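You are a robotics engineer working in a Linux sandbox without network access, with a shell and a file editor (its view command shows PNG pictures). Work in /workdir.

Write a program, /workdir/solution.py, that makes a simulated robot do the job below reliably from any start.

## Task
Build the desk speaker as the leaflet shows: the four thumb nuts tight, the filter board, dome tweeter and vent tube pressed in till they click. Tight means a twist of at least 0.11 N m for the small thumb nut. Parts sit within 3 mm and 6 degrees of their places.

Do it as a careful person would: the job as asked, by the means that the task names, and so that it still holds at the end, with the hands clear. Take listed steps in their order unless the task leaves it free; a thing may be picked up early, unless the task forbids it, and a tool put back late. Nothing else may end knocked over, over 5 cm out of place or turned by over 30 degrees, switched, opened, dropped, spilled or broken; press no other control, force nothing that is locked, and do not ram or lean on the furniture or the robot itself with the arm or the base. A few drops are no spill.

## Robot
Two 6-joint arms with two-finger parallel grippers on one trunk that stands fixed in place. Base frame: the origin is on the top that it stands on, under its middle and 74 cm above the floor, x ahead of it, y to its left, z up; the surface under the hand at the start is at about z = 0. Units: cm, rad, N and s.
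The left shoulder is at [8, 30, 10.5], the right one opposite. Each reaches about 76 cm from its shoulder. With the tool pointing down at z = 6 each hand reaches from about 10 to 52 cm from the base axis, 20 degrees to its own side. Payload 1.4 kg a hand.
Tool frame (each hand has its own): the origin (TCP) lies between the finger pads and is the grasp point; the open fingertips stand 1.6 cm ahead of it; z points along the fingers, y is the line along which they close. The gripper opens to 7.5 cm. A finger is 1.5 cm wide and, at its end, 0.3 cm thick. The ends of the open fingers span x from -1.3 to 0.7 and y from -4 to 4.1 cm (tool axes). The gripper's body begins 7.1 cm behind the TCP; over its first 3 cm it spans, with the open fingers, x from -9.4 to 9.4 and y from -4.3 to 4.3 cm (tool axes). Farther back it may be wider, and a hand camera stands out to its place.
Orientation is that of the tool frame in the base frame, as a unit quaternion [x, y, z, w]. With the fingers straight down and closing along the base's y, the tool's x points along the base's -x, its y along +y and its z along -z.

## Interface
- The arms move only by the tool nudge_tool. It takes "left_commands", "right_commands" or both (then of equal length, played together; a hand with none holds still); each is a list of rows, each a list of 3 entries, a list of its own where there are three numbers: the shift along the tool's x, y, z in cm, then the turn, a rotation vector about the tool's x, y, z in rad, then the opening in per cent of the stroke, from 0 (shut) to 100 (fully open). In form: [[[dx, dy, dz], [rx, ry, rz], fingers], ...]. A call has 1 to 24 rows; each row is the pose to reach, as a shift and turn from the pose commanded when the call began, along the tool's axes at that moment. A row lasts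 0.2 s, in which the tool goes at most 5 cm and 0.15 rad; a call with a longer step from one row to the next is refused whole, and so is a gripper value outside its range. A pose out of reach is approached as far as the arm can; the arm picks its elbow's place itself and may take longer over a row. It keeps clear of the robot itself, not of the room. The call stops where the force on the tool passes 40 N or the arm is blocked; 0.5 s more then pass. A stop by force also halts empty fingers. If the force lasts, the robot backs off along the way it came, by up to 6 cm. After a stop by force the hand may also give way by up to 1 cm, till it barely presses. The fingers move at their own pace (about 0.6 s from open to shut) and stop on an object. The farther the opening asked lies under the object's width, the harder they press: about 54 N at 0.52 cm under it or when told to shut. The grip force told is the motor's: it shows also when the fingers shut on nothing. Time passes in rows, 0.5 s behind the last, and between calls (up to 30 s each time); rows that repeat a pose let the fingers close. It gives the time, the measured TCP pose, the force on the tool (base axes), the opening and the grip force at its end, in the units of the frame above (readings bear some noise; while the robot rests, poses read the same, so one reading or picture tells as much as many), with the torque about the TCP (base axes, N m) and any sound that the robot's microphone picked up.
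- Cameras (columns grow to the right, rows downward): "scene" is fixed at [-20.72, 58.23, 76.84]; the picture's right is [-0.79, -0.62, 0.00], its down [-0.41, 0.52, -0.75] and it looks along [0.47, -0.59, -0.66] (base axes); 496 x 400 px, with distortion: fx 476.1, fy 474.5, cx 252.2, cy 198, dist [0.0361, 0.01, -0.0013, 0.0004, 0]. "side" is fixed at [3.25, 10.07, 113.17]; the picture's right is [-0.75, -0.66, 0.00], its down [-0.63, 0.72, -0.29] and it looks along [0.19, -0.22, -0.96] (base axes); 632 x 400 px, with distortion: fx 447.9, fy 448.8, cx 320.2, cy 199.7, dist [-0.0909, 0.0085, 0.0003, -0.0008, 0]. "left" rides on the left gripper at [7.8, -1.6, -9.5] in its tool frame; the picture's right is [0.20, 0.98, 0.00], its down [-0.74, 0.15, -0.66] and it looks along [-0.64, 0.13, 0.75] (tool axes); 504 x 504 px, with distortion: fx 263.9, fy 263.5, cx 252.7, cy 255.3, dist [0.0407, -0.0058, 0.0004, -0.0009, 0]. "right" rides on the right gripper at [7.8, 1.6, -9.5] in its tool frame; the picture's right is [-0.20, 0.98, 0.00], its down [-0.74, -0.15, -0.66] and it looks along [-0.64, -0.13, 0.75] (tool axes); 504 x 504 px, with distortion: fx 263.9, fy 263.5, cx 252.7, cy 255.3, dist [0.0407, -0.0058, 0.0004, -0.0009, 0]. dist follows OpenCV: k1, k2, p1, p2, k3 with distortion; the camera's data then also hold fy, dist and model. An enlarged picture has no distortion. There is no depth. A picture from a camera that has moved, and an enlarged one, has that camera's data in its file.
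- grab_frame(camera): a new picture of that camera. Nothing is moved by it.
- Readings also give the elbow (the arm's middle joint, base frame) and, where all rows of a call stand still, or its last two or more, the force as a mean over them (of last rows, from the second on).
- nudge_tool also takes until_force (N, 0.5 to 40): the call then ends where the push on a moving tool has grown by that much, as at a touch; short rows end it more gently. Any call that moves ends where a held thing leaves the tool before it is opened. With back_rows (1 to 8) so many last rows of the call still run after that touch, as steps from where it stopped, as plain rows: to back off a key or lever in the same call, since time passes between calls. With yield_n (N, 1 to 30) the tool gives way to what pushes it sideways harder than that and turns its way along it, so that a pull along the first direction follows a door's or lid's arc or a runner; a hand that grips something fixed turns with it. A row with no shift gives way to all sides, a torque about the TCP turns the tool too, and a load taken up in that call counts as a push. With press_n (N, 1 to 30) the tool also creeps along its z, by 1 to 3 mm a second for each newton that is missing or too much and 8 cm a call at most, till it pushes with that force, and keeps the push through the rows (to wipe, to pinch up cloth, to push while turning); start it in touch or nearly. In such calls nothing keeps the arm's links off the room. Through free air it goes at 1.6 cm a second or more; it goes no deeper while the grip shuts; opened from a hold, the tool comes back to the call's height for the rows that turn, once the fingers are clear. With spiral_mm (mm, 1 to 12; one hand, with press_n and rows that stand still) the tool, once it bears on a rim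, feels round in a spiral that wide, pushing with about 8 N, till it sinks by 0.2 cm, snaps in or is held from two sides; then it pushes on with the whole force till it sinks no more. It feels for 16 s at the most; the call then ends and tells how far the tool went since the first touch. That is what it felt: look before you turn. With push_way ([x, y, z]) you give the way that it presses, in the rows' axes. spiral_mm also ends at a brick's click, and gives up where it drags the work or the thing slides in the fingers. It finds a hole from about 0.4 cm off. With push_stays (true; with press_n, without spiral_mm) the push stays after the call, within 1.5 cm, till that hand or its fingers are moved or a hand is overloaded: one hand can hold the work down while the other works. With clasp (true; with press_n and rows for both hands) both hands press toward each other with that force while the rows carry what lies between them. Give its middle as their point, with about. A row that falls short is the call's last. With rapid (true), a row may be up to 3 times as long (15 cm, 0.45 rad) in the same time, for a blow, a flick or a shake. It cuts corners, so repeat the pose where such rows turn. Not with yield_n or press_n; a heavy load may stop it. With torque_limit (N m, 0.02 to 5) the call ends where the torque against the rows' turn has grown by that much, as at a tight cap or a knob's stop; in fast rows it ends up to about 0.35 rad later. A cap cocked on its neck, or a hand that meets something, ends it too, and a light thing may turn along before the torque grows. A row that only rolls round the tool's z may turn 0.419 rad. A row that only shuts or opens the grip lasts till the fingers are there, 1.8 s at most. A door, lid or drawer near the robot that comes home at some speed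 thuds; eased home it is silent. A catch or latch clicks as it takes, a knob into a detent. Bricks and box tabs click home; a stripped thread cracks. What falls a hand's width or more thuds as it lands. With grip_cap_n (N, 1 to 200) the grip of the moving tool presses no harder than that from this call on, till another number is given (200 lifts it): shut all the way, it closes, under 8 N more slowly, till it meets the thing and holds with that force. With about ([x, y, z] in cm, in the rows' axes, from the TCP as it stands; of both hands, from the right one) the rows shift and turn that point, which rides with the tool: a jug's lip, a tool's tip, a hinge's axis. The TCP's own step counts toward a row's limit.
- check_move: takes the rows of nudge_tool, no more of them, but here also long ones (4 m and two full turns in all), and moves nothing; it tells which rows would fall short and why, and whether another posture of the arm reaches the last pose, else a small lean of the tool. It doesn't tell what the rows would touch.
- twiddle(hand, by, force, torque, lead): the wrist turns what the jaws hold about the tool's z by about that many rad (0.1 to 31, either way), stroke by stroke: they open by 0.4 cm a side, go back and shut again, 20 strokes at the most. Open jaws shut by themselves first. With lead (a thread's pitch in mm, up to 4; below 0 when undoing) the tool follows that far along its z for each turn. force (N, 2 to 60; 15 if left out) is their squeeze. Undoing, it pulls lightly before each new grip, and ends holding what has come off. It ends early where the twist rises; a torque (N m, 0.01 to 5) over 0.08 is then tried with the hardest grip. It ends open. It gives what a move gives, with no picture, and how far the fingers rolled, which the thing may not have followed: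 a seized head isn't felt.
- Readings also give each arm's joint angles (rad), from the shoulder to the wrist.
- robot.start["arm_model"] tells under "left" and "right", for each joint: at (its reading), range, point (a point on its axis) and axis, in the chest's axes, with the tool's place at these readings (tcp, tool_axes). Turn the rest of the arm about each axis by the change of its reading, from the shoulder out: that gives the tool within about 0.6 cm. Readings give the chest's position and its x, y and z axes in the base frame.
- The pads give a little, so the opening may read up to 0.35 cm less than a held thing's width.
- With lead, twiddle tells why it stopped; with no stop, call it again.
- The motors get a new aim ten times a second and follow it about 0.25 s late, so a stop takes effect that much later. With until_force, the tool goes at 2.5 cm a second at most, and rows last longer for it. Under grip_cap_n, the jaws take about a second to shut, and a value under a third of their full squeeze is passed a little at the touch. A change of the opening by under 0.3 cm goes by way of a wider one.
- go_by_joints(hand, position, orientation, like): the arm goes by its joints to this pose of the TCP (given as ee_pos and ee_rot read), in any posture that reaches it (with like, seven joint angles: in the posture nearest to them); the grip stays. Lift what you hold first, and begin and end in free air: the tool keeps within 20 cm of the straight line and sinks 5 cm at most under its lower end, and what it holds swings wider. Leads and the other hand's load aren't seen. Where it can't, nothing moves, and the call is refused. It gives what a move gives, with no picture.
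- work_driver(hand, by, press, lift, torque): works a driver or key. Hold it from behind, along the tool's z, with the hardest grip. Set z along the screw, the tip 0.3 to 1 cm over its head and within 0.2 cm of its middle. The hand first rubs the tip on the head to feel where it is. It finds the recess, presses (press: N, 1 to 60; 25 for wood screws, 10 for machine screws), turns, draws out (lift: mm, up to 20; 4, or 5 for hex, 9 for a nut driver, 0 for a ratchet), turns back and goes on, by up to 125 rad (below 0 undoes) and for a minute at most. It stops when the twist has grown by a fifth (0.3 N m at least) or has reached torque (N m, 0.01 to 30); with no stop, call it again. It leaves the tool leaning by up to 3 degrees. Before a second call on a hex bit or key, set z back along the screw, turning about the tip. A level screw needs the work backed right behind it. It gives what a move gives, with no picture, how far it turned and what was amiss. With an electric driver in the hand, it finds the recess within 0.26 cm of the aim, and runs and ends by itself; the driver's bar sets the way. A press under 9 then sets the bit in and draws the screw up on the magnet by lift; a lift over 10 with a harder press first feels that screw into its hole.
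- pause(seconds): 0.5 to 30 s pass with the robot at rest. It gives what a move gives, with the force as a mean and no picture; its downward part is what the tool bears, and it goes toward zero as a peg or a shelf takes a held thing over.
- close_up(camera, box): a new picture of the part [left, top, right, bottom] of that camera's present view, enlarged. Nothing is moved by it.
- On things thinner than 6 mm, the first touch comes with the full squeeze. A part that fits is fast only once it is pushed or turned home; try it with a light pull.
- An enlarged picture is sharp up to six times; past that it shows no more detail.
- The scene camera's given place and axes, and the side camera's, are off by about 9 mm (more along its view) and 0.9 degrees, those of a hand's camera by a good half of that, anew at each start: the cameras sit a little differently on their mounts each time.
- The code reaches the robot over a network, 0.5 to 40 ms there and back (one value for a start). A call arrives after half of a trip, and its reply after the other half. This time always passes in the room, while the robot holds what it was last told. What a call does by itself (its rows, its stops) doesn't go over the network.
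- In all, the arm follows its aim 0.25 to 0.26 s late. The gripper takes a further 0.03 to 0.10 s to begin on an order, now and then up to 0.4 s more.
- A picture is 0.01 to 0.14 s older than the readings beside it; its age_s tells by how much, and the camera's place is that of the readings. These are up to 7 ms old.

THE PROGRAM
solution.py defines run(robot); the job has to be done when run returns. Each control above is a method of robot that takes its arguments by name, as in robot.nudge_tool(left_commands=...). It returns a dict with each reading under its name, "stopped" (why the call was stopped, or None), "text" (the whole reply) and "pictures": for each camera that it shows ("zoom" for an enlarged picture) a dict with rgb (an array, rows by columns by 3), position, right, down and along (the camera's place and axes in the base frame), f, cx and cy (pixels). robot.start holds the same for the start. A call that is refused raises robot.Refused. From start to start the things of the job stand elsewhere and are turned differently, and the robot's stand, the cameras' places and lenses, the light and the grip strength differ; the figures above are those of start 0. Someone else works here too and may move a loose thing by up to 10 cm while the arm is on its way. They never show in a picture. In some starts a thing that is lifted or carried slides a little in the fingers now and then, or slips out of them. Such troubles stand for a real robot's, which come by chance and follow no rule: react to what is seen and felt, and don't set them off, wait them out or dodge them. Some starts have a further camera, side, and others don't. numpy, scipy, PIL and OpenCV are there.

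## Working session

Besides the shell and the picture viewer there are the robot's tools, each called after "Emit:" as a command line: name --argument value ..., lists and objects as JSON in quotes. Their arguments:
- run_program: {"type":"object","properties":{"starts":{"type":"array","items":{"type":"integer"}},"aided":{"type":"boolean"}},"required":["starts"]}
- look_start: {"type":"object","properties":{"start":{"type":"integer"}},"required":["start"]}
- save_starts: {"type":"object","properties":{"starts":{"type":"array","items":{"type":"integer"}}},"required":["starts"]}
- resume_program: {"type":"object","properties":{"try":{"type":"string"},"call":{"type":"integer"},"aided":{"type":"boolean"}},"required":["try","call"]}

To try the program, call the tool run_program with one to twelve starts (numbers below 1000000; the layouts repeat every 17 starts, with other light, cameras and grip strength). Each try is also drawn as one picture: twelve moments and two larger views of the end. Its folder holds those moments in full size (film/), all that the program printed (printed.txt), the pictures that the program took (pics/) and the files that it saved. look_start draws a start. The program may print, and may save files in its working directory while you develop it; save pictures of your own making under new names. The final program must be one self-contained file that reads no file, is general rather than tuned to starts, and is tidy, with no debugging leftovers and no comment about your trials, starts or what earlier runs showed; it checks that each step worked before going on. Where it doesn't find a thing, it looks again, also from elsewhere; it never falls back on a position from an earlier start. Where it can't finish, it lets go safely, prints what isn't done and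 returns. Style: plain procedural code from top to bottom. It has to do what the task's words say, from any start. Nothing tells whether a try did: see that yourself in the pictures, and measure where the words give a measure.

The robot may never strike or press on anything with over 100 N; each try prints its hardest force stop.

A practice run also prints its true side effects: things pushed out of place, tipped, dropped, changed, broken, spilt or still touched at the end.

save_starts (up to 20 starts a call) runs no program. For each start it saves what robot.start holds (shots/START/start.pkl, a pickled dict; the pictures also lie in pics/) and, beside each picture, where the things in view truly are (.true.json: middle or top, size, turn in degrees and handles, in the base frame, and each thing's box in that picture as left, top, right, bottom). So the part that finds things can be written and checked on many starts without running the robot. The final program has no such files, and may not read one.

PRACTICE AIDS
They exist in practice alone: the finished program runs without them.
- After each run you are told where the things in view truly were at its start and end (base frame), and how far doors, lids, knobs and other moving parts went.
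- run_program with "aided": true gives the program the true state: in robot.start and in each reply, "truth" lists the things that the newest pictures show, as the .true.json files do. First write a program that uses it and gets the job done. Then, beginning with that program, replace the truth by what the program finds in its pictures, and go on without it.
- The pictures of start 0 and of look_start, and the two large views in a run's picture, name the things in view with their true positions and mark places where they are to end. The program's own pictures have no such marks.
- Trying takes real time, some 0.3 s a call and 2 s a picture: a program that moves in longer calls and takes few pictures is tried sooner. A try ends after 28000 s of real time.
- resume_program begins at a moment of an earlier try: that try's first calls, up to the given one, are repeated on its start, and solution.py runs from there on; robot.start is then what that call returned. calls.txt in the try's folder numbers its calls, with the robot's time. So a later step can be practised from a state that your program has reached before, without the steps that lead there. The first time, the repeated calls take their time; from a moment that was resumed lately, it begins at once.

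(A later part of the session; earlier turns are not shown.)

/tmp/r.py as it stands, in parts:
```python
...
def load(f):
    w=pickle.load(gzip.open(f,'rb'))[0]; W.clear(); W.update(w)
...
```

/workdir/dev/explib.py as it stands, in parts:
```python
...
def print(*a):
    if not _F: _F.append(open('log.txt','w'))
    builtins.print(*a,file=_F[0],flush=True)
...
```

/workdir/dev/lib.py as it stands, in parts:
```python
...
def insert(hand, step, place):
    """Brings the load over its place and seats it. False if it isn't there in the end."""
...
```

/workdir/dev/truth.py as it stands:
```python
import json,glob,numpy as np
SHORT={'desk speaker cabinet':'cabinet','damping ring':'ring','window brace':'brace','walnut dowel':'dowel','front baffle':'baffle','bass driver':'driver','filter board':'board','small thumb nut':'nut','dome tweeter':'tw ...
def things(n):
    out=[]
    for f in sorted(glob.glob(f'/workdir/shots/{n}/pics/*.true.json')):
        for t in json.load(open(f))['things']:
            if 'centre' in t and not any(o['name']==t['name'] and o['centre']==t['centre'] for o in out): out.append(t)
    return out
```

```bash
cd /workdir; for s in 55 60 61 63; do echo == $s; grep -n -B7 -A1 '\] dropped' runs/014_start$s/log.txt | grep -v 'fit \|leaflet\|try ' | cut -c1-220; done; grep -h 'left the tool' runs/01[0-3]_*/log.txt | cut -c1-200
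```

```text
== 55
542-[201] nudge_tool left t=328.5 rows 2  at [26.65 14.67  9.81] lag [-0.06  0.06 -0.05] F [-1.0, 1.0, -1.8] gap 1.27 0.0 
543-[202] nudge_tool left t=329.4 rows 2  at [26.66 14.65 10.11] lag [0.   0.03 0.01] F [-1.2, -0.1, 0.1] gap 1.27 0.1 
544-[203] nudge_tool left t=330.6 rows 2  at [26.48 14.77 10.34] lag [ 0.18 -0.08 -0.21] F [-0.4, 1.0, 0.9] gap 0.02 40.5 
545-[204] nudge_tool left t=332.1 rows 5 {'until_force': 12.600000000000001} at [26.65 14.63 10.26] lag [-0.29  0.21 -2.51] F [-1.7, 0.4, 0.0] gap 0.02 39.8 stopped in row 5 (left hand): the force on the tool changed by
546-[204] PUSH dowel 12.600000000000001 [ 0.26 -0.33  0.37] [-1.13 -0.62  0.11]
548:[205] dropped dowel
549-[205] lost dowel [26.87 14.45  5.74]
--
1626-[854] settle [-0.1   0.11 -0.37] [-0.02  0.19 -0.16]
1627-[855] nudge_tool left t=1435.9 rows 9  at [51.46 58.35  2.5 ] lag [0.08 0.01 0.32] F [2.1, 1.6, 0.4] gap 6.93 0.0  stops so far: 6, the hardest at 41 N
1628-[855] settle [0.07 0.08 0.35] [-0.33 -0.16  0.26]
1629-[856] nudge_tool left t=1438.2 rows 9  at [51.58 58.51  3.15] lag [-0.04 -0.1  -0.27] F [-3.1, -3.0, -0.9] gap 6.93 0.0  stops so far: 6, the hardest at 41 N
1630-[856] settle [-0.07 -0.1  -0.31] [ 0.31  0.19 -0.06]
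1631-[857] nudge_tool left t=1439.9 rows 2  at [51.59 58.5   3.15] lag [-0.01  0.02 -0.02] F [1.9, 1.4, 1.9] gap 5.56 52.0  stops so far: 6, the hardest at 41 N
1632-[858] nudge_tool left t=1441.7 rows 4  at [51.47 58.45  6.19] lag [0.1  0.08 0.06] F [-5.0, -4.7, -1.1] gap 0.01 38.1 stopped in row 4 (left hand): the held thing left the tool; th stops so far: 6, the hardest at 41
1633:[858] dropped baffle
1634-[858] lost baffle [51.85 60.66  4.04]
== 60
1580-[365] settle [-0.1  -0.09 -0.16] [ 0.06  0.06 -0.14]
1581-[366] nudge_tool left t=710.4 rows 9  at [60.37 20.78  3.01] lag [ 0.01 -0.04 -0.15] F [1.1, 0.5, 1.5] gap 4.37 0.0 
1582-[366] settle [ 0.   -0.04 -0.19] [0.36 0.34 0.01]
1583-[367] nudge_tool left t=712.8 rows 9  at [60.44 20.69  2.98] lag [-0.07  0.07 -0.18] F [4.0, 0.2, 1.7] gap 4.37 0.1 
1584-[367] settle [-0.06  0.05 -0.14] [-0.06 -0.04 -0.  ]
1585-[368] nudge_tool left t=713.9 rows 2  at [60.34 20.53  2.96] lag [0.1  0.16 0.02] F [-1.9, 0.7, 1.4] gap 2.96 51.8 
1586-[369] nudge_tool left t=715.2 rows 4  at [60.06 20.53  5.96] lag [0.29 0.01 1.01] F [2.2, 0.2, 0.1] gap 0.01 38.2 
1587:[369] dropped baffle
1588-[369] lost baffle [67.27 22.28  3.9 ]
--
1739-[463] settle [-0.13 -0.01 -0.14] [-0.19  0.17 -0.21]
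1740-[464] nudge_tool left t=869.6 rows 9  at [35.04 51.84  1.9 ] lag [-0.13 -0.05 -0.13] F [0.0, -0.8, 0.4] gap 7.33 0.1 
1741-[464] settle [-0.14 -0.05 -0.14] [-0.15  0.24  0.  ]
1742-[465] nudge_tool left t=871.9 rows 9  at [34.95 51.84  1.9 ] lag [-0.03 -0.07 -0.13] F [-1.0, -1.2, -0.7] gap 7.33 0.1 
1743-[465] settle [-0.05 -0.05 -0.14] [-0.15  0.25 -0.04]
1744-[466] nudge_tool left t=873.5 rows 2  at [34.89 51.69  1.91] lag [ 0.03  0.16 -0.01] F [-0.2, -0.4, 1.7] gap 6.04 52.3 
1745-[467] nudge_tool left t=875.6 rows 5  at [34.69 51.61  5.25] lag [0.22 0.1  0.68] F [0.6, -0.4, 0.1] gap 0.0 38.8 stopped in row 5 (left hand): the held thing left the tool; th
1746:[467] dropped baffle
1747-[467] lost baffle [32.7  53.85  3.33]
== 61
352-[60] nudge_tool right t=131.9 rows 12  at [ 44.44 -20.86   5.97] lag [ 0.05  0.13 -0.23] F [-6.1, -2.8, -0.9] gap 6.02 0.0 
354-[62] nudge_tool right t=135.1 rows 11  at [ 44.44 -20.46   3.29] lag [-0.05 -0.   -0.07] F [-2.3, -0.3, -1.0] gap 6.02 0.0 
355-[63] nudge_tool right t=137.5 rows 9  at [ 44.36 -20.47   2.84] lag [ 0.01 -0.02 -0.04] F [-2.0, 0.3, 0.0] gap 6.02 0.1 
356-[63] settle [ 0.01 -0.02 -0.05] [ 0.12  0.02 -0.03]
357-[64] nudge_tool right t=139.1 rows 2  at [ 44.4  -20.43   2.86] lag [-0.04 -0.03 -0.02] F [0.9, 0.7, -0.7] gap 4.68 54.0 
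358-[65] nudge_tool right t=140.8 rows 5  at [ 44.29 -20.36   6.18] lag [ 0.08 -0.09  0.63] F [-3.9, -0.5, -1.2] gap 3.7 0.1 
359:[65] dropped board
360-[65] lost board [ 44.14 -20.37   3.33]
== 63
681-[253] nudge_tool left t=407.8 rows 12  at [16.48 42.43  5.8 ] lag [-0.03  0.13  0.22] F [0.5, -1.8, 0.7] gap 3.35 0.0 
682-[254] nudge_tool left t=410.2 rows 9  at [16.54 42.7   5.61] lag [-0.07 -0.13 -0.03] F [0.4, 0.8, 0.2] gap 3.35 0.1 
683-[254] settle [-0.08 -0.12 -0.04] [-0.07  0.15 -0.17]
684-[255] nudge_tool left t=412.5 rows 9  at [16.44 42.54  5.55] lag [-0.    0.06  0.04] F [-0.7, -0.7, -0.3] gap 3.35 0.0 
685-[255] settle [0.02 0.04 0.03] [-0.01  0.15  0.01]
686-[256] nudge_tool left t=413.6 rows 2  at [16.42 42.55  5.55] lag [ 0.01 -0.01  0.  ] F [-0.4, -0.2, 0.3] gap 2.23 54.6 
687-[257] nudge_tool left t=414.9 rows 4  at [16.41 42.57  9.36] lag [-0.    0.02  0.19] F [-0.8, -1.6, -1.5] gap 0.18 0.1 
688:[257] dropped driver
689-[257] lost driver [16.43 42.6   3.89]
[235] nudge_tool left t=415.4 rows 6  at [33.35 26.26  6.37] lag [-10.22   3.69   7.43] F [1.1, 0.2, 1.1] gap 0.01 39.6 stopped in row 2 (left hand): the held thing left the tool; th
[190] nudge_tool right t=345.0 rows 24 {'rapid': True, 'grip_cap_n': 200} at [22.73 -9.06 10.9 ] lag [-1.06  0.7  -0.02] F [-1.0, -0.8, -1.5] gap 0.01 43.1 stopped in row 24 (right hand): the held thi
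[191] STROKE cap 200 span 240 turned 104 foot 8.8 tilt 0 seen None z 0.031 t 345.0 M [-0.04, 0.05, -0.04] F [-1.0, -0.8, -1.5] grip 43.1 0.01 off [-0.17 -1.33  0.53] q6lag 0.404 stopped in row 24 (rig
[192] nudge_tool right t=351.8 rows 24 {'rapid': True, 'grip_cap_n': 200} at [22.19 -9.59 10.88] lag [-0.45  1.21 -0.03] F [-1.7, -1.3, -0.8] gap 0.01 42.6 stopped in row 24 (right hand): the held thi
[193] STROKE cap 200 span 240 turned 5 foot 8.8 tilt 0 seen None z 0.031 t 351.8 M [-0.03, 0.0, -0.01] F [-1.7, -1.3, -0.8] grip 42.6 0.01 off [-0.93 -1.02  0.51] q6lag 0.241 stopped in row 24 (right 
```

```bash
cd /workdir; sed -n '/CHECKPOINT step 5/,/lost dowel/p' runs/014_start55/log.txt | grep -v 'leaflet\|bolts' | cut -c1-200 | tail -42; grep -n 'stopped in' runs/014_start55/log.txt | grep -v until_force | cut -c1-230
```

```text
[183] nudge_tool left t=304.1 rows 9  at [40.37 -8.98  3.87] lag [-0.02  0.04 -0.09] F [-0.7, 1.3, -1.2] gap 2.36 0.0 
[183] settle [ 0.    0.07 -0.13] [-0.09  0.3  -0.08]
[184] nudge_tool left t=306.4 rows 9  at [40.27 -8.83  3.48] lag [ 0.08 -0.09  0.23] F [-1.2, 1.6, 0.1] gap 2.36 0.0 
[184] settle [ 0.1  -0.08  0.26] [ 0.02 -0.36  0.02]
[185] nudge_tool left t=308.7 rows 9  at [40.46 -8.96  3.95] lag [-0.11  0.03 -0.2 ] F [-3.2, 3.1, -0.9] gap 2.36 0.0 
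[185] settle [-0.09  0.06 -0.21] [ 0.08  0.23 -0.05]
[186] nudge_tool left t=309.9 rows 2  at [40.47 -9.03  4.07] lag [ 0.03  0.09 -0.13] F [0.7, 0.1, 0.1] gap 0.65 51.8 
[187] nudge_tool left t=311.4 rows 5  at [40.5  -9.03  8.31] lag [-0.01  0.03 -0.25] F [-2.7, 2.1, -0.4] gap 0.65 51.8 
[188] fit left pic70 dowel held share 0.68 col 0.99 blur 8.2 d [ 0.13 -0.12 -0.03] [-3.2 -3.   0.1]
[188] fit left pic70 dowel held share 0.42 col 0.79 blur 24.5 d [ 0.16 -0.16 -0.77] [-4.4 -4.5 -0.1]
[188] travel left [ 0.63 -0.22  2.02  0.95  1.53  0.08] 44
[189] nudge_tool left t=314.6 rows 11  at [26.38 14.62 12.47] lag [0.1  0.08 0.04] F [1.9, -1.8, 1.5] gap 0.65 51.8 
[190] fit left pic71 cabinet loose share 0.70 col 1.00 blur 2.7 d [-0.02 -0.06 -0.03] [ 0.  -0.   0.1]
[191] fit left pic72 dowel held share 0.57 col 0.99 blur 2.8 d [-0.02  0.03  0.03] [-0.  -0.3 -0.1]
[191] fit left pic72 dowel held share 0.45 col 0.99 blur 24.2 d [ 0.21 -0.18 -0.18] [ -9.  -10.4  -0.2]
[192] nudge_tool left t=317.6 rows 9  at [26.53 14.73 11.73] lag [0.04 0.04 0.12] F [-1.0, -0.2, 0.0] gap 0.65 52.2 
[193] fit left pic73 cabinet loose share 0.64 col 1.00 blur 2.5 d [ 0.08 -0.    0.01] [-0.  -0.1 -0.2]
[193] fit left pic73 dowel held share 0.61 col 0.99 blur 2.1 d [-0.03  0.02  0.01] [-0.   0.1 -0. ]
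[194] nudge_tool left t=320.1 rows 9  at [26.61 14.74 11.6 ] lag [-0.04  0.04 -0.06] F [0.3, 1.7, -0.4] gap 0.65 51.8 
[194] settle [-0.07  0.01 -0.06] [ 0.04  0.19 -0.1 ]
[195] nudge_tool left t=322.4 rows 9  at [26.55 14.8  11.48] lag [-0.02 -0.08  0.06] F [0.1, -0.9, -0.1] gap 0.65 52.2 
[195] settle [ 0.02 -0.05  0.06] [ 0.03 -0.14  0.19]
[196] nudge_tool left t=323.9 rows 5  at [26.62 14.7  10.72] lag [-0.05  0.06 -0.28] F [0.5, -0.1, 1.7] gap 0.65 52.0 
[196] ENTER dowel 0 [ 0.05 -0.07 -0.53] [-0.22 -0.07  0.16]
[197] nudge_tool left t=325.3 rows 5 {'until_force': 6} at [26.58 14.69 10.04] lag [ 0.    0.09 -1.77] F [-0.1, 0.2, -0.5] gap 0.65 52.0 stopped in row 4 (left hand): the force on the tool changed by
[197] PUSH dowel 6 [ 0.01 -0.07  0.6 ] [-0.27 -0.11  0.15]
[198] fit left pic74 cabinet loose share 0.70 col 1.00 blur 2.9 d [ 0.01 -0.04  0.03] [-0.   0.  -0.1]
[198] fit left pic74 dowel held share 0.41 col 0.99 blur 2.1 d [-0.02  0.01  0.07] [ 0.1  0.1 -0. ]
[198] fit left pic74 dowel held share 0.40 col 0.98 blur 18.1 d [-0.14  0.1  -0.24] [-0.4 -0.7  0. ]
[199] nudge_tool left t=327.0 rows 5 {'until_force': 9.600000000000001} at [26.6  14.72  9.77] lag [-0.07  0.   -2.08] F [-0.9, 0.8, -2.0] gap 0.65 52.0 stopped in row 4 (left hand): the force on the 
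[199] PUSH dowel 9.600000000000001 [ 0.06 -0.06  0.39] [-0.48 -0.26  0.22]
[200] fit left pic75 cabinet loose share 0.69 col 1.00 blur 2.0 d [-0.02  0.    0.02] [ 0.  -0.  -0.1]
[200] fit left pic75 dowel held share 0.44 col 0.98 blur 2.2 d [-0.    0.    0.08] [ 0.5  0.5 -0. ]
[200] fit left pic75 dowel held share 0.32 col 0.99 blur 18.0 d [ 0.22 -0.27 -0.41] [-9.5 -9.3  0. ]
[201] nudge_tool left t=328.5 rows 2  at [26.65 14.67  9.81] lag [-0.06  0.06 -0.05] F [-1.0, 1.0, -1.8] gap 1.27 0.0 
[202] nudge_tool left t=329.4 rows 2  at [26.66 14.65 10.11] lag [0.   0.03 0.01] F [-1.2, -0.1, 0.1] gap 1.27 0.1 
[203] nudge_tool left t=330.6 rows 2  at [26.48 14.77 10.34] lag [ 0.18 -0.08 -0.21] F [-0.4, 1.0, 0.9] gap 0.02 40.5 
[204] nudge_tool left t=332.1 rows 5 {'until_force': 12.600000000000001} at [26.65 14.63 10.26] lag [-0.29  0.21 -2.51] F [-1.7, 0.4, 0.0] gap 0.02 39.8 stopped in row 5 (left hand): the force on the 
[204] PUSH dowel 12.600000000000001 [ 0.26 -0.33  0.37] [-1.13 -0.62  0.11]
[205] fit left pic76 cabinet loose share 0.74 col 1.00 blur 2.8 d [-0.03 -0.01  0.01] [-0.   0.1  0. ]
[205] dropped dowel
[205] lost dowel [26.87 14.45  5.74]
734:[314] nudge_tool left t=527.3 rows 5  at [26.14 15.05 11.66] lag [ 0.55 -0.28 -1.75] F [-1.2, -0.6, 1.2] gap 0.64 52.3 stopped in row 5 (left hand): the force on the tool passed its stops so far: 1, the hardest at 40 N
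1157:[577] nudge_tool left t=967.0 rows 5  at [24.7  15.65 11.45] lag [ 0.53 -0.51 -1.48] F [0.0, -0.3, 2.2] gap 0.65 52.3 stopped in row 5 (left hand): the force on the tool passed its stops so far: 2, the hardest at 40 N
1284:[655] nudge_tool left t=1101.3 rows 6  at [26.   15.01 11.83] lag [-0.44  0.25 -1.97] F [0.8, -0.9, 6.5] gap 0.64 51.9 stopped in row 6 (left hand): the force on the tool passed its stops so far: 3, the hardest at 40 N
1321:[676] nudge_tool left t=1138.8 rows 6  at [24.83 15.65 11.39] lag [ 0.9  -0.53 -1.58] F [0.0, 0.4, 1.1] gap 0.64 52.2 stopped in row 6 (left hand): the force on the tool passed its stops so far: 4, the hardest at 40 N
1372:[710] nudge_tool left t=1191.7 rows 3  at [25.95 14.91 10.58] lag [-0.02 -0.03  0.78] F [0.3, 0.7, 4.0] gap 0.66 52.0 stopped in row 2 (left hand): the force on the tool passed its stops so far: 5, the hardest at 40 N
1497:[785] nudge_tool left t=1319.7 rows 6  at [22.97 16.85 11.72] lag [ 0.78 -0.63 -1.75] F [0.0, -1.1, 1.7] gap 0.64 52.3 stopped in row 6 (left hand): the force on the tool passed its stops so far: 6, the hardest at 41 N
1632:[858] nudge_tool left t=1441.7 rows 4  at [51.47 58.45  6.19] lag [0.1  0.08 0.06] F [-5.0, -4.7, -1.1] gap 0.01 38.1 stopped in row 4 (left hand): the held thing left the tool; th stops so far: 6, the hardest at 41 N
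```

```bash
cd /workdir; grep -h 'PUSH\|ENTER\|PLACED' runs/014_start52/log.txt | sed -n '18,50p' | cut -c1-170; echo; for k in dowel baffle driver nut brace ring; do echo $k $(grep -h "PUSH $k" runs/014_start*/log.txt | python3 -c "
import sys,re
v=[]
for l in sys.stdin:
    w=l.replace('[',' ').replace(']',' ').split()
    if float(w[3])<10.5 and (w[2]!='dowel' or float(w[3])<7) and (w[2]!='nut' or float(w[3])<3.5): v.append(float(w[6]))
print(sorted(v))"); done
```

```text
[173] PUSH dowel 6 [-0.02  0.01  0.15] [-0.07  0.17  0.03]
[176] PLACED dowel True [-0.01  0.03  0.22] TRUE in cabinet [10.33 -5.73  6.9 ] foot [5.4, 8.4] yaw 162 tilt 0 cabinet [31.5, 17.9, 3.6] -176.0
[197] ENTER dowel 0 [ 0.04  0.08 -0.09] [ 0.41 -0.49 -0.08]
[204] ENTER dowel 1 [ 0.18  0.09 -0.01] [ 0.59 -0.68 -0.05]
[209] ENTER dowel 2 [-0.11  0.06 -0.39] [0.23 0.11 0.17]
[210] PUSH dowel 6 [-0.16  0.04  0.49] [0.1  0.3  0.21]
[213] PUSH dowel 9.600000000000001 [-0.1   0.    0.58] [ 0.49 -0.32  0.16]
[218] PUSH dowel 12.600000000000001 [-0.1  -0.01  0.88] [ 1.15 -1.35  0.25]
[226] ENTER dowel 3 [-0.09  0.09 -0.66] [-0.3   0.15  0.15]
[227] PUSH dowel 6 [-0.06 -0.03  0.92] [-0.29  0.04  0.13]
[229] PUSH dowel 9.600000000000001 [-0.05 -0.03  0.79] [ 0.08 -0.56  0.13]
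[231] PUSH dowel 12.600000000000001 [-0.04 -0.06  0.65] [ 0.78 -1.43  0.1 ]
[239] ENTER dowel 4 [-0.07 -0.05 -0.76] [-0.36  0.36 -0.08]
[240] PUSH dowel 6 [-0.1  -0.04  0.91] [-0.18  0.13 -0.05]
[242] PUSH dowel 9.600000000000001 [-0.15 -0.02  0.72] [ 0.18 -0.46  0.06]
[244] PUSH dowel 12.600000000000001 [-0.14 -0.03  0.68] [-0.08 -0.15  0.07]
[252] ENTER dowel 5 [-0.06 -0.08 -0.92] [-0.    0.28 -0.04]
[253] PUSH dowel 6 [-0.07 -0.03  0.7 ] [0.2  0.15 0.02]
[255] PUSH dowel 9.600000000000001 [-0.14  0.    0.62] [ 0.81 -0.34  0.09]
[257] PUSH dowel 12.600000000000001 [-0.14  0.05  0.6 ] [ 1.22 -0.91  0.18]
[265] ENTER dowel 6 [-0.02 -0.07 -0.61] [-0.36  0.44 -0.08]
[266] PUSH dowel 6 [-0.16  0.02  0.68] [-0.05 -0.09  0.02]
[268] PUSH dowel 9.600000000000001 [-0.15 -0.03  0.64] [ 0.19 -0.5   0.02]
[270] PUSH dowel 12.600000000000001 [-0.13 -0.01  0.65] [ 0.98 -1.51  0.04]
[297] ENTER dowel 0 [-0.04 -0.04 -0.68] [-0.18 -0.08  0.02]
[298] PUSH dowel 6 [-0.    0.01  0.14] [-0.24 -0.19  0.07]
[301] PLACED dowel True [-0.01  0.01  0.2 ] TRUE in cabinet [10.23  5.8   6.9 ] foot [5.4, 8.4] yaw 59 tilt 0 cabinet [31.4, 17.6, 3.6] -176.0
[320] ENTER baffle 0 [-0.   -0.05 -0.69] [0.03 0.08 0.05]
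[321] PUSH baffle 10 [-0.01  0.01  0.03] [ 0.08  0.16 -0.06]
[324] PLACED baffle True [-0.    0.02  0.04] TRUE in cabinet [-0.11 -0.09  8.5 ] foot [7.2, 9.8] yaw 0 tilt 0 cabinet [31.4, 17.6, 3.6] -176.0
[342] ENTER driver 0 [ 0.03 -0.02 -0.63] [-0.14 -0.21  0.09]
[343] PUSH driver 8 [ 0.05 -0.08 -0.05] [-0.3  -0.32  0.  ]
[346] PLACED driver True [ 0.   -0.01 -0.05] TRUE in cabinet [-4.72 -0.07  7.9 ] foot [4.4, 11.4] yaw 0 tilt 0 cabinet [31.4, 17.6, 3.6] -176.0

dowel [-0.09, -0.06, -0.03, -0.01, -0.01, 0.0, 0.01, 0.03, 0.04, 0.04, 0.04, 0.05, 0.05, 0.05, 0.05, 0.06, 0.07, 0.07, 0.07, 0.07, 0.09, 0.09, 0.09, 0.09, 0.09, 0.12, 0.12, 0.12, 0.13, 0.14, 0.14, 0.15, 0.15, 0.15, 0.15, 0.15, 0.15, 0.16, 0.18, 0.28, 0.3, 0.49, 0.5, 0.53, 0.56, 0.6, 0.64, 0.68, 0.7, 0.91, 0.92, 1.0, 1.03]
baffle [-0.0, 0.0, 0.01, 0.02, 0.03, 0.03, 0.03, 0.12, 0.4]
driver [-0.1, -0.09, -0.08, -0.06, -0.05, -0.05, -0.05, -0.03]
nut [-0.08, -0.07, -0.06, -0.06, -0.06, -0.05, -0.05, -0.04, -0.04, -0.04, -0.04, -0.04, -0.03, -0.03, -0.03, -0.03, -0.02, -0.02, -0.02, -0.02, -0.02, -0.02, -0.01, -0.01, -0.01, -0.01, -0.01, -0.01, -0.01, -0.0, -0.0, 0.03]
brace [0.03, 0.04, 0.05, 0.05, 0.08, 0.08, 0.09, 0.11, 0.12, 0.12, 0.15, 0.18]
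ring [-0.03, -0.01, 0.0, 0.02, 0.03, 0.03, 0.04, 0.04, 0.04, 0.07, 0.07, 0.54]
```

```bash
cd /workdir; grep -h 'PLACED dowel' runs/014_start*/log.txt | grep -v 'foot \[5.4' | cut -c1-170; cat > /tmp/tr.py <<'P'
# tr.py run kind n0 n1 : true state of things of a kind at calls
import sys,pickle; sys.path.insert(0,'/workdir/dev')
from truth import SHORT
C=pickle.load(open(f'/workdir/runs/{sys.argv[1]}/calls.pkl','rb'))
for n in range(int(sys.argv[3]),int(sys.argv[4])+1):
    name,a,r=C[n-1]; T=r.get('truth'); T=T if isinstance(T,list) or T is None else T['things']
    if r['pictures']: print(n,name,a.get('camera'),[(t['centre'],t['foot_top_z'][0],t['yaw'],t['tilt']) for t in T or [] if SHORT.get(t['name']) in sys.argv[2].split(',') and 'centre' in t])
P
python3 /tmp/tr.py 014_start55 dowel 186 206; python3 /tmp/tr.py 014_start52 dowel 190 235;
```

```text
188 close_up left [([38.6, -16.7, 1.5], 0.0, 134.0, 0), ([41.3, -9.9, 5.8], 4.3, 11.0, 1), ([39.9, 34.3, 6.9], 5.4, 52.0, 0)]
190 grab_frame left [([38.6, -16.7, 1.5], 0.0, 134.0, 0), ([27.3, 14.0, 10.0], 8.4, 24.0, 5), ([39.9, 34.3, 6.9], 5.4, 52.0, 0)]
191 close_up left [([38.6, -16.7, 1.5], 0.0, 134.0, 0), ([27.3, 14.0, 10.0], 8.4, 24.0, 5), ([39.9, 34.3, 6.9], 5.4, 52.0, 0)]
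193 close_up left [([38.6, -16.7, 1.5], 0.0, 134.0, 0), ([27.5, 14.2, 9.3], 7.7, 25.0, 4), ([39.9, 34.3, 6.9], 5.4, 52.0, 0)]
198 close_up left [([38.6, -16.7, 1.5], 0.0, 134.0, 0), ([27.6, 14.1, 7.6], 6.0, 25.0, 4), ([39.9, 34.3, 6.9], 5.4, 52.0, 0)]
200 close_up left [([38.6, -16.7, 1.5], 0.0, 134.0, 0), ([27.5, 14.1, 7.3], 5.8, 25.0, 4), ([39.9, 34.3, 6.9], 5.4, 52.0, 0)]
205 close_up left [([38.6, -16.7, 1.5], 0.0, 134.0, 0), ([27.5, 14.1, 6.9], 5.4, 33.0, 2), ([39.9, 34.3, 6.9], 5.4, 52.0, 0)]
190 grab_frame right [([21.8, 11.1, 10.0], 8.5, -87.0, 1), ([42.2, 12.8, 6.9], 5.4, -153.0, 0), ([20.8, 22.9, 6.9], 5.4, -14.0, 0)]
191 close_up right [([21.8, 11.1, 10.0], 8.5, -87.0, 1), ([42.2, 12.8, 6.9], 5.4, -153.0, 0), ([20.8, 22.9, 6.9], 5.4, -14.0, 0)]
193 close_up right [([21.5, 11.4, 9.2], 7.7, -87.0, 1), ([42.2, 12.8, 6.9], 5.4, -153.0, 0), ([20.8, 22.9, 6.9], 5.4, -14.0, 0)]
200 close_up right [([21.7, 11.4, 9.3], 7.8, -87.0, 1), ([42.2, 12.8, 6.9], 5.4, -153.0, 0), ([20.8, 22.9, 6.9], 5.4, -14.0, 0)]
207 close_up right [([21.8, 11.4, 9.1], 7.6, -87.0, 1), ([42.2, 12.8, 6.9], 5.4, -153.0, 0), ([20.8, 22.9, 6.9], 5.4, -14.0, 0)]
211 close_up right [([21.7, 11.4, 7.3], 5.8, -87.0, 1), ([42.2, 12.8, 6.9], 5.4, -153.0, 0), ([20.8, 23.0, 6.9], 5.4, -14.0, 0)]
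214 close_up right [([21.7, 11.4, 7.3], 5.8, -87.0, 1), ([42.2, 12.8, 6.9], 5.4, -153.0, 0), ([20.8, 23.0, 6.9], 5.4, -14.0, 0)]
219 close_up right [([21.6, 11.4, 7.3], 5.8, -87.0, 1), ([42.2, 12.8, 6.9], 5.4, -153.0, 0), ([20.8, 23.0, 6.9], 5.4, -14.0, 0)]
222 close_up right [([21.6, 11.5, 8.7], 7.2, -88.0, 2), ([42.2, 12.8, 6.9], 5.4, -153.0, 0), ([20.8, 23.0, 6.9], 5.4, -14.0, 0)]
228 close_up right [([21.6, 11.4, 7.1], 5.6, -87.0, 2), ([42.2, 12.8, 6.9], 5.4, -153.0, 0), ([20.8, 23.0, 6.9], 5.4, -14.0, 0)]
230 close_up right [([21.6, 11.4, 7.0], 5.5, -87.0, 2), ([42.2, 12.8, 6.9], 5.4, -153.0, 0), ([20.8, 23.0, 6.9], 5.4, -14.0, 0)]
232 close_up right [([21.6, 11.4, 6.9], 5.4, -87.0, 2), ([42.2, 12.8, 6.9], 5.4, -153.0, 0), ([20.8, 23.0, 6.9], 5.4, -14.0, 0)]
235 close_up right [([21.7, 11.4, 8.5], 7.0, -87.0, 2), ([42.2, 12.8, 6.9], 5.4, -153.0, 0), ([20.8, 23.0, 6.9], 5.4, -14.0, 0)]
```

```bash
cd /workdir; sed -n '/CHECKPOINT step 11/,/lost nut/p' runs/012_start10/log.txt | grep -v 'try \|leaflet\|settle' | cut -c1-190 | tail -32; grep -c 'gap [0-9.]* 5[0-9]' /dev/null; grep -h SLID runs/01[0-4]_*/log.txt | cut -c1-100
```

```text
[386] travel right [ 0.37  0.87  0.86  1.09  1.54 -0.19] no route
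[386] PLAN nut ('left', 0, 24, 20, False, 1.18)
[386] travel right [ 0.01 -0.17  1.48  1.19  1.6  -0.03] no route
[386] travel right [ 0.01  0.06  1.27  1.17  1.6  -0.03] no route
[386] travel right [ 0.21  0.06  1.27  1.17  1.6  -0.03] no route
[386] travel right [ 0.51  0.06  1.27  1.17  1.6  -0.03] no route
[386] travel left [ 0.99  0.85  0.93  0.87  1.55 -0.06] 67
[387] nudge_tool left t=1110.5 rows 23  at [ 37.18 -13.53   4.95] lag [-1.12 -0.36 -0.6 ] F [-4.0, 5.8, -1.3] gap 3.0 0.1 
[388] fit left pic125 nut loose share 0.81 col 0.94 blur 13.0 d [-0.12 -0.15  0.02] [-0. -0. -0.]
[389] nudge_tool left t=1113.2 rows 10  at [ 37.02 -14.43   3.25] lag [-0.99 -0.11 -0.67] F [-1.0, 1.0, 0.7] gap 3.0 0.1 
[390] fit left pic126 nut loose share 0.09 col 0.77 blur 12.2 d [-0.03 -0.1   0.08] [-0.  -0.1 -0. ]
[391] nudge_tool left t=1116.1 rows 10  at [ 36.13 -14.47   1.99] lag [-0.09 -0.05  0.23] F [1.2, -2.0, 1.8] gap 3.0 0.1 
[392] nudge_tool left t=1118.4 rows 9  at [ 36.13 -14.36   1.99] lag [-0.09 -0.17  0.23] F [-2.7, 2.6, 1.2] gap 3.0 0.1 
[393] nudge_tool left t=1120.7 rows 9  at [ 35.83 -14.34   2.04] lag [ 0.21 -0.17  0.19] F [-1.6, 1.0, -0.5] gap 3.0 0.0 
[394] nudge_tool left t=1121.8 rows 2  at [ 35.84 -14.34   2.06] lag [-0.01  0.   -0.02] F [0.2, 0.7, -0.4] gap 1.37 53.7 
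[395] nudge_tool left t=1123.3 rows 5  at [ 35.84 -14.37   6.14] lag [-0.04 -0.   -0.09] F [-1.9, 2.7, -1.7] gap 1.37 54.2 
[396] fit left pic127 nut held share 0.33 col 0.87 blur 8.1 d [ 0.24 -0.45 -0.02] [-3.  -1.7 -0.1]
[396] fit left pic127 nut held share 0.35 col 0.88 blur 25.8 d [ 0.54 -0.83 -0.25] [-7.6 -5.4 -0.1]
[396] travel left [ 1.28 -0.1   2.2   0.62  1.56 -0.04] 48
[397] nudge_tool left t=1126.5 rows 11  at [14.92  4.08  5.17] lag [-0.17 -0.12 -0.01] F [1.2, -2.9, 0.5] gap 1.37 54.0 
[398] fit left pic128 nut held share 0.36 col 0.92 blur 3.0 d [-0.01 -0.07 -0.03] [-0.5  0.2 -0. ]
[398] fit left pic128 nut held share 0.38 col 0.91 blur 25.0 d [ 0.16 -0.25 -0.17] [2.3 1.4 0.1]
[399] nudge_tool left t=1129.5 rows 10  at [14.7   4.04  2.77] lag [ 0.06 -0.04 -0.01] F [0.3, -0.1, -0.4] gap 1.37 53.8 
[400] nudge_tool left t=1131.0 rows 5  at [14.75  3.89  2.07] lag [ 0.01  0.11 -0.31] F [-0.7, 0.3, 2.7] gap 1.37 54.7 
[401] nudge_tool left t=1131.7 rows 1  at [14.72  3.87  2.09] lag [ 0.03  0.02 -0.02] F [0.0, 0.8, -0.3] gap 1.37 53.6 
[402] nudge_tool left t=1132.8 rows 2  at [14.73  3.86  2.09] lag [ 0.01  0.02 -0.02] F [-0.8, 1.4, 0.7] gap 2.55 0.1 
[403] nudge_tool left t=1134.2 rows 4  at [14.71  3.95  5.87] lag [-0.03 -0.11  0.25] F [-1.6, 2.8, -2.6] gap 2.55 0.2 
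[403] PLAN nut ('left', 0, 0, 20, True, 0.4)
[403] travel left [ 1.29  0.26  1.83  0.98  1.57 -0.04] 21
[404] nudge_tool left t=1136.0 rows 6  at [14.94  2.81  4.88] lag [ 0.09  0.07 -0.4 ] F [0.1, 0.4, 0.0] gap 2.96 0.0 
[405] fit left pic129 nut loose share 0.25 col 0.77 blur 22.7 d [-0.14  0.16  0.  ] [-0.  0. -0.]
[405] lost nut [14.96  2.86  0.  ]
0
[83] SLID ring [ 0.1  -0.02 -0.33 -0.   -0.01  0.  ]
[226] SLID dowel [-0.27 -0.12  0.26 -0.07  0.15 -0.  ]
[275] SLID dowel [ 0.42  0.16 -0.32  0.05 -0.13  0.  ]
[81] SLID brace [-0.03  0.02 -0.36 -0.04  0.    0.  ]
[126] SLID baffle [-0.02  0.02 -0.3  -0.01  0.02  0.  ]
[134] SLID driver [-0.06  0.06 -0.61  0.01  0.01  0.  ]
[49] SLID board [ 0.08  0.5   0.49 -0.   -0.01  0.03]
[216] SLID dowel [ 0.04 -0.1  -0.51 -0.02  0.03 -0.  ]
[405] SLID baffle [ 0.03 -0.08 -0.46 -0.03 -0.01 -0.01]
[247] SLID dowel [-0.81  0.18 -0.99  0.03  0.12 -0.  ]
[351] SLID baffle [ 0.04 -0.06 -0.53 -0.02 -0.02 -0.01]
[253] SLID driver [-0.09 -0.09 -0.38 -0.01  0.02  0.  ]
```

```bash
cd /workdir; python3 /tmp/tr.py 014_start60 baffle 360 372; python3 /tmp/tr.py 014_start60 baffle 455 470; python3 /tmp/tr.py 014_start55 baffle 848 860; sed -n '/CHECKPOINT step 7/,$p' runs/014_start60/log.txt | grep 'PLAN\|fit left.*baffle\|ENTER\|SLID\|FOUND baffle\|lost' | cut -c1-150
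```

```text
362 close_up left [([67.1, 22.8, 2.5], 1.2, -34.0, 0)]
364 close_up left [([67.1, 22.8, 2.5], 1.2, -34.0, 0)]
372 grab_frame left [([66.2, 22.7, 2.5], 1.2, -34.0, 0)]
460 close_up left [([32.1, 54.0, 1.3], 0.0, 1.0, 0)]
462 close_up left [([32.1, 54.0, 1.3], 0.0, 1.0, 0)]
469 grab_frame left [([31.7, 53.8, 1.3], 0.0, 1.0, 0)]
848 grab_frame scene [([53.5, 59.7, 2.5], 0.0, -131.0, 5)]
849 grab_frame side [([53.5, 59.7, 2.5], 0.0, -131.0, 5)]
851 close_up left [([53.5, 59.7, 2.5], 0.0, -131.0, 5)]
853 close_up left [([53.5, 59.7, 2.5], 0.0, -131.0, 5)]
860 grab_frame left [([53.5, 59.8, 2.5], 0.0, -133.0, 5)]
[359] PLAN baffle ('left', 4, 32, 0, False, 3.33)
[362] fit left pic141 baffle loose share 0.78 col 1.00 blur 2.7 d [ 0.05 -0.1  -0.05] [-0.2  0.  -0.2]
[364] fit left pic142 baffle loose share 0.70 col 1.00 blur 0.8 d [-0.08  0.1   0.03] [-0.1  0.   0.1]
[369] lost baffle [67.27 22.28  3.9 ]
[372] FOUND baffle [66.75 22.36  1.19] yaw -34 err [ 0.55 -0.35 -0.01] tilt 0
[372] PLAN baffle ('left', 4, 24, 0, False, 2.94)
[374] fit left pic144 baffle loose share 0.73 col 1.00 blur 3.1 d [ 0.03  0.09 -0.17] [-0.2  0.  -0.1]
[376] fit left pic145 baffle loose share 0.76 col 0.98 blur 1.0 d [ 0.01 -0.05  0.02] [-0.1  0.  -0. ]
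[382] fit left pic146 baffle held share 0.72 col 0.99 blur 4.3 d [-0.06  0.04  0.06] [0.6 0.  0.7]
[382] fit left pic146 baffle held share 0.72 col 0.99 blur 10.8 d [-0.06  0.04  0.06] [0.6 0.  0.7]
[384] fit left pic147 baffle held share 0.85 col 0.96 blur 1.1 d [-0.01 -0.01 -0.  ] [-0.  0.  0.]
[389] PLAN baffle ('left', 0, 8, 0, True, 0.83)
[391] fit left pic148 baffle loose share 0.53 col 0.90 blur 8.2 d [-0.15  0.08 -0.2 ] [-0.2  0.1  0.2]
[393] fit left pic149 baffle loose share 0.58 col 0.88 blur 1.4 d [ 0.06 -0.03  0.01] [ 0. -0. -0.]
[399] fit left pic150 baffle held share 0.61 col 0.92 blur 3.3 d [-0.09  0.08 -0.  ] [0.  0.3 0.3]
[399] fit left pic150 baffle held share 0.61 col 0.92 blur 9.1 d [-0.09  0.08 -0.  ] [0.  0.3 0.3]
[405] fit left pic154 baffle held share 0.00 col 0.00 blur 1.0 d [0. 0. 0.] [0. 0. 0.]
[405] fit left pic154 baffle held share 0.64 col 0.99 blur 8.6 d [ 0.03 -0.08 -0.46] [-1.4 -0.5 -0.7]
[405] SLID baffle [ 0.03 -0.08 -0.46 -0.03 -0.01 -0.01]
[407] fit left pic155 baffle held share 0.68 col 0.99 blur 1.0 d [ 0.01  0.   -0.  ] [ 0.  -0.  -0.1]
[410] ENTER baffle 0 [-0.01  0.11 -0.14] [0.82 0.01 0.28]
[413] fit left pic156 baffle held share 0.64 col 1.00 blur 1.0 d [ 0. -0.  0.] [-0.  0. -0.]
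[416] ENTER baffle 1 [ 0.01  0.02 -0.06] [ 0.05  0.06 -0.07]
[419] fit left pic157 baffle held share 0.64 col 0.99 blur 1.0 d [ 0. -0.  0.] [-0. -0.  0.]
[421] ENTER baffle 2 [-0.03  0.04 -0.07] [0.37 0.   0.25]
[424] fit left pic158 baffle held share 0.64 col 0.99 blur 1.0 d [ 0. -0.  0.] [-0.2  0.   0. ]
[428] ENTER baffle 3 [ 0.08  0.12 -0.15] [0.48 0.   0.06]
[431] fit left pic159 baffle held share 0.69 col 0.99 blur 1.0 d [ 0.  0. -0.] [0. 0. 0.]
[435] ENTER baffle 4 [-0.13  0.02 -0.07] [ 0.13  0.04 -0.09]
[438] fit left pic160 baffle held share 0.62 col 0.99 blur 1.0 d [ 0.   -0.01  0.  ] [-0.1 -0.   0. ]
[441] ENTER baffle 5 [ 0.01  0.09 -0.09] [ 0.43  0.07 -0.11]
[444] fit left pic161 baffle held share 0.63 col 1.00 blur 1.0 d [ 0.01 -0.01  0.01] [-0.4 -0.   0.1]
[448] ENTER baffle 6 [-0.14 -0.1  -0.06] [ 0.2   0.08 -0.07]
[453] fit left pic162 baffle held share 0.56 col 0.91 blur 1.0 d [-0.01 -0.    0.  ] [ 0. -0.  0.]
[458] PLAN baffle ('left', 1, 8, 0, True, 1.54)
[460] fit left pic163 baffle loose share 0.56 col 0.76 blur 6.8 d [ 0.01  0.02 -0.07] [-0.  0. -0.]
[462] fit left pic164 baffle loose share 0.51 col 0.81 blur 1.1 d [-0.05  0.08 -0.01] [0.  0.  0.3]
[467] lost baffle [32.7  53.85  3.33]
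```

```bash
cd /workdir; grep 'PLACED' runs/014_start60/log.txt | cut -c1-170;  sed -n '/\[399\] travel/,/\[410\] ENTER/p' runs/014_start60/log.txt | cut -c1-170; python3 /tmp/tr.py 014_start60 baffle,cabinet,dowel 403 414; head -60 runs/014_start60/log.txt | grep -v 'nudge\|travel\|leaflet' | cut -c1-150
```

```text
[148] PLACED board None [-0.  0.  0.] TRUE in cabinet [ 6.26 -0.06  2.5 ] foot [1.2, 3.8] yaw 0 tilt 0 cabinet [19.0, 20.4, 3.6] -128.0
[191] PLACED ring True [-0.02 -0.02  0.03] TRUE in cabinet [-4.5  -0.09  2.3 ] foot [1.2, 3.4] yaw -28 tilt 0 cabinet [19.0, 20.4, 3.6] -128.0
[214] PLACED brace True [-0.01 -0.01  0.27] TRUE in cabinet [ 1.84 -0.08  4.2 ] foot [1.2, 7.1] yaw 0 tilt 0 cabinet [19.0, 20.4, 3.6] -128.0
[243] PLACED dowel True [-0.01  0.    0.06] TRUE in cabinet [-10.33  -5.78   6.9 ] foot [5.4, 8.4] yaw 167 tilt 0 cabinet [19.0, 20.4, 3.6] -128.0
[289] PLACED dowel True [-0.02  0.01  0.08] TRUE in cabinet [-10.26   5.82   6.9 ] foot [5.4, 8.4] yaw 81 tilt 0 cabinet [19.0, 20.4, 3.6] -128.0
[334] PLACED dowel True [-0.01 -0.05  0.21] TRUE in cabinet [10.32 -5.9   6.9 ] foot [5.4, 8.4] yaw 146 tilt 0 cabinet [19.0, 20.4, 3.6] -128.0
[357] PLACED dowel None [0. 0. 0.] TRUE in cabinet [10.39  5.71  6.9 ] foot [5.4, 8.4] yaw 170 tilt 0 cabinet [19.0, 20.4, 3.6] -128.0
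[399] travel left [ 0.7  -0.32  2.12  1.22  1.6   0.26] 64
[400] nudge_tool left t=767.8 rows 14  at [33.51 30.07 12.36] lag [-0.22  0.01  0.52] F [1.1, 1.3, -3.6] gap 5.61 51.6 
[401] nudge_tool left t=771.1 rows 14  at [19.3  17.84 11.47] lag [0.14 0.12 0.09] F [-0.1, -0.1, -0.4] gap 5.46 51.6 
[402] fit left pic151 cabinet loose share 0.00 col 0.00 blur 2.8 d [0. 0. 0.] [0. 0. 0.]
[403] fit scene pic152 cabinet loose share 0.00 col 0.00 blur 0.7 d [0. 0. 0.] [0. 0. 0.]
[404] fit side pic153 cabinet loose share 0.74 col 0.98 blur 0.7 d [-0.2  -0.18  0.01] [-0.   0.   0.3]
[405] fit left pic154 baffle held share 0.00 col 0.00 blur 1.0 d [0. 0. 0.] [0. 0. 0.]
[405] fit left pic154 baffle held share 0.64 col 0.99 blur 8.6 d [ 0.03 -0.08 -0.46] [-1.4 -0.5 -0.7]
[405] SLID baffle [ 0.03 -0.08 -0.46 -0.03 -0.01 -0.01]
[406] nudge_tool left t=774.9 rows 9  at [19.37 18.22 11.12] lag [ 0.08 -0.07  0.24] F [-0.8, 0.5, -1.4] gap 5.46 51.3 
[407] fit left pic155 cabinet loose share 0.00 col 0.00 blur 1.6 d [0. 0. 0.] [0. 0. 0.]
[407] fit left pic155 baffle held share 0.68 col 0.99 blur 1.0 d [ 0.01  0.   -0.  ] [ 0.  -0.  -0.1]
[408] nudge_tool left t=777.5 rows 9  at [19.54 18.15 11.14] lag [-0.01  0.09 -0.07] F [0.0, 1.8, -2.7] gap 5.46 51.2 
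[408] settle [-0.05  0.06 -0.06] [-0.14  0.18  0.12]
[409] nudge_tool left t=779.8 rows 9  at [19.51 18.24 11.12] lag [-0.02 -0.03 -0.05] F [-0.5, 0.6, -2.4] gap 5.46 51.6 
[409] settle [-0.01 -0.04 -0.05] [ 0.05 -0.2  -0.01]
[410] nudge_tool left t=781.3 rows 5  at [19.56 18.16 10.65] lag [-0.07  0.03 -0.68] F [-0.8, -1.8, 6.0] gap 5.46 51.1 
[410] ENTER baffle 0 [-0.01  0.11 -0.14] [0.82 0.01 0.28]
403 grab_frame scene [([19.0, 20.4, 3.6], 0.0, -128.0, 0), ([29.9, 24.9, 6.9], 5.4, -47.0, 0), ([8.0, 15.9, 6.9], 5.4, 18.0, 0), ([20.8, 32.1, 6.9], 5.4, 39.0, 0), ([17.1, 8.7, 6.9], 5.4, 42.0, 0), ([18.9, 20.3, 10.4], 8.7, -129.0, 2)]
404 grab_frame side [([19.0, 20.4, 3.6], 0.0, -128.0, 0), ([8.0, 15.9, 6.9], 5.4, 18.0, 0), ([20.8, 32.1, 6.9], 5.4, 39.0, 0), ([17.1, 8.7, 6.9], 5.4, 42.0, 0), ([18.9, 20.3, 10.4], 8.7, -129.0, 2)]
405 close_up left [([19.0, 20.4, 3.6], 0.0, -128.0, 0), ([8.0, 15.9, 6.9], 5.4, 18.0, 0), ([20.8, 32.1, 6.9], 5.4, 39.0, 0), ([17.1, 8.7, 6.9], 5.4, 42.0, 0), ([18.9, 20.3, 10.4], 8.7, -129.0, 2)]
407 close_up left [([19.0, 20.4, 3.6], 0.0, -128.0, 0), ([8.0, 15.9, 6.9], 5.4, 18.0, 0), ([20.8, 32.1, 6.9], 5.4, 39.0, 0), ([17.1, 8.7, 6.9], 5.4, 42.0, 0), ([18.9, 20.7, 10.0], 8.5, -128.0, 1)]
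413 close_up left [([19.0, 20.4, 3.6], 0.0, -128.0, 0), ([8.0, 15.9, 6.9], 5.4, 17.0, 0), ([20.8, 32.0, 6.9], 5.4, 39.0, 0), ([17.1, 8.7, 6.9], 5.4, 43.0, 0), ([19.0, 20.7, 10.3], 9.0, -128.0, 0)]
[1] pause right t=1.0 rows 0 {'seconds': 0.5} at [ 30.6  -29.62  17.88] lag  F [-0.1, 0.9, -0.4] gap 7.49 0.0 
[2] try scene cabinet [64.8  21.94] score -1.55 share 0.26 part 0.57 px 2539 match 0.75
[2] try scene cabinet [64.8  21.94] score -1.64 share 0.29 part 0.55 px 2432 match 0.77
[2] try scene cabinet [64.8  22.97] score -1.65 share 0.27 part 0.58 px 2597 match 0.74
[2] try scene cabinet [20.14 -2.91] score -1.90 share 0.08 part 0.89 px 6184 match 0.42
[2] try scene cabinet [ 7.8 -6. ] score -1.94 share 0.07 part 0.73 px 5571 match 0.44
[2] try scene cabinet [18.09 -1.89] score -1.94 share 0.10 part 0.87 px 6098 match 0.43
[2] try scene cabinet [33.09 32.14] score -2.29 share 0.05 part 0.56 px 3192 match 0.39
[2] try scene cabinet [37.2  29.06] score -2.38 share 0.06 part 0.83 px 4111 match 0.30
[2] try scene cabinet [30.   32.14] score -2.39 share 0.07 part 0.49 px 2914 match 0.43
[2] try scene cabinet [50.14 -7.89] score -2.36 share 0.17 part 0.98 px 5459 match 0.41
[2] try scene cabinet [ 39.86 -19.2 ] score -2.38 share 0.08 part 0.92 px 5785 match 0.29
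[2] try scene cabinet [47.06 -4.8 ] score -2.40 share 0.07 part 1.00 px 5111 match 0.31
[2] try scene cabinet [64.2 24. ] score -1.61 share 0.10 part 0.92 px 3469 match 0.63
[2] try scene cabinet [63.17 22.97] score -1.63 share 0.22 part 0.90 px 4292 match 0.65
[2] try scene cabinet [64.2 24. ] score -1.66 share 0.10 part 0.62 px 2334 match 0.53
[2] try scene baffle [ 18.69 -10.02] score -1.81 share 0.09 part 0.92 px 4375 match 0.44
[2] try scene baffle [19.64 -9.08] score -1.89 share 0.09 part 0.92 px 4440 match 0.42
[2] try scene baffle [ 24.35 -10.96] score -1.91 share 0.05 part 0.98 px 4490 match 0.25
[2] try scene baffle [68.98 24.94] score -1.48 share 0.50 part 0.90 px 2356 match 0.95
[2] try scene baffle [68.98 24.94] score -1.51 share 0.36 part 0.90 px 2331 match 0.89
[2] try scene baffle [76.52 25.89] score -1.67 share 0.14 part 0.96 px 2293 match 0.59
[2] FOUND baffle [68.02 24.04  0.83] yaw -32 err [ 0.91  1.24 -0.37] tilt 0
[2] try scene holder [14.57 -9.06] score -1.30 share 0.40 part 0.89 px 2754 match 0.93
[2] try scene holder [13.89 -8.37] score -1.32 share 0.41 part 0.90 px 2810 match 0.93
[2] try scene holder [17.31 -6.31] score -1.32 share 0.19 part 0.75 px 2269 match 0.72
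[2] try scene holder [63.43  3.  ] score -2.11 share 0.17 part 0.98 px 1750 match 0.35
[2] try scene holder [64.8   3.69] score -2.18 share 0.15 part 1.00 px 1745 match 0.31
[2] try scene holder [60.   -0.43] score -2.20 share 0.14 part 1.00 px 1975 match 0.56
[2] try scene holder [ 46.8  -15.11] score -2.10 share 0.15 part 1.00 px 2649 match 0.66
[2] try scene holder [ 44.74 -15.8 ] score -2.13 share 0.19 part 1.00 px 2408 match 0.67
[2] try scene holder [ 46.8 -15.8] score -2.13 share 0.15 part 1.00 px 2643 match 0.66
[2] try scene holder [85.94  5.06] score -2.34 share 0.07 part 1.00 px 1741 match 0.36
[2] try scene holder [89.37  2.31] score -2.37 share 0.09 part 1.00 px 1415 match 0.34
[2] try scene holder [83.2   2.31] score -2.37 share 0.06 part 0.97 px 1450 match 0.33
[2] try scene holder [13.43 -5.74] score -1.25 share 0.19 part 0.72 px 2222 match 0.71
[2] try scene holder [14.11 -5.06] score -1.34 share 0.19 part 0.82 px 2552 match 0.85
[2] try scene holder [14.8 -7.8] score -1.34 share 0.39 part 0.89 px 2774 match 0.92
[2] try scene holder [36.11 26.43] score -2.43 share 0.05 part 1.00 px 2282 match 0.19
[2] try scene holder [35.43 25.74] score -2.50 share 0.07 part 1.00 px 2209 match 0.16
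[2] try scene holder [36.11 20.94] score -2.50 share 0.04 part 1.00 px 2262 match 0.22
[2] try scene driver [35.32 35.43] score -0.94 share 0.81 part 0.56 px 654 match 0.88
[2] FOUND driver [35.78 35.69 -0.  ] yaw -0 err [ 0.88  0.79 -0.14] tilt 0
[3] fit side pic2 baffle loose share 0.60 col 1.00 blur 13.4 d [-0.51 -2.6   0.53] [-0.8 -0.1 -1.8]
[3] fit side pic2 driver loose share 1.00 col 0.88 blur 4.9 d [-0.06  0.29  0.19] [-0.1 -0.  -0.2]
[3] bolts 32.0 0.41875115316744776 0.03672504778486374 4.909305790339787
[3] try side cabinet [20.91 21.86] score -1.08 share 0.64 part 0.57 px 4242 match 1.00
[3] try side cabinet [20.91 21.86] score -1.30 share 0.76 part 0.57 px 4240 match 1.00
[3] try side cabinet [26.06 22.89] score -1.34 share 0.50 part 0.74 px 5678 match 0.77
[3] FOUND cabinet [19.82 20.77  0.  ] yaw -128 err [0.82 0.37 0.  ] tilt 0
[3] try side holder [20.74 -8.26] score -1.18 share 0.32 part 0.20 px 476 match 1.00
[3] try side holder [22.11 -7.57] score -1.21 share 0.36 part 0.20 px 470 match 1.00
[3] try side holder [21.43 -7.57] score -1.38 share 0.24 part 0.21 px 477 match 0.93
[3] try side holder [ 44.06 -17.74] score -1.97 share 0.11 part 1.00 px 2190 match 0.70
[3] try side holder [ 46.8  -17.74] score -1.97 share 0.13 part 1.00 px 1998 match 0.62
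[3] try side holder [ 44.74 -19.11] score -1.99 share 0.12 part 1.00 px 2197 match 0.70
[3] try side holder [61.2 -9.8] score -2.04 share 0.12 part 0.86 px 2018 match 0.54
[3] try side holder [61.2  -9.11] score -2.07 share 0.09 part 0.86 px 2037 match 0.53
[3] try side holder [61.2 -9.8] score -2.18 share 0.09 part 0.84 px 2000 match 0.54
```

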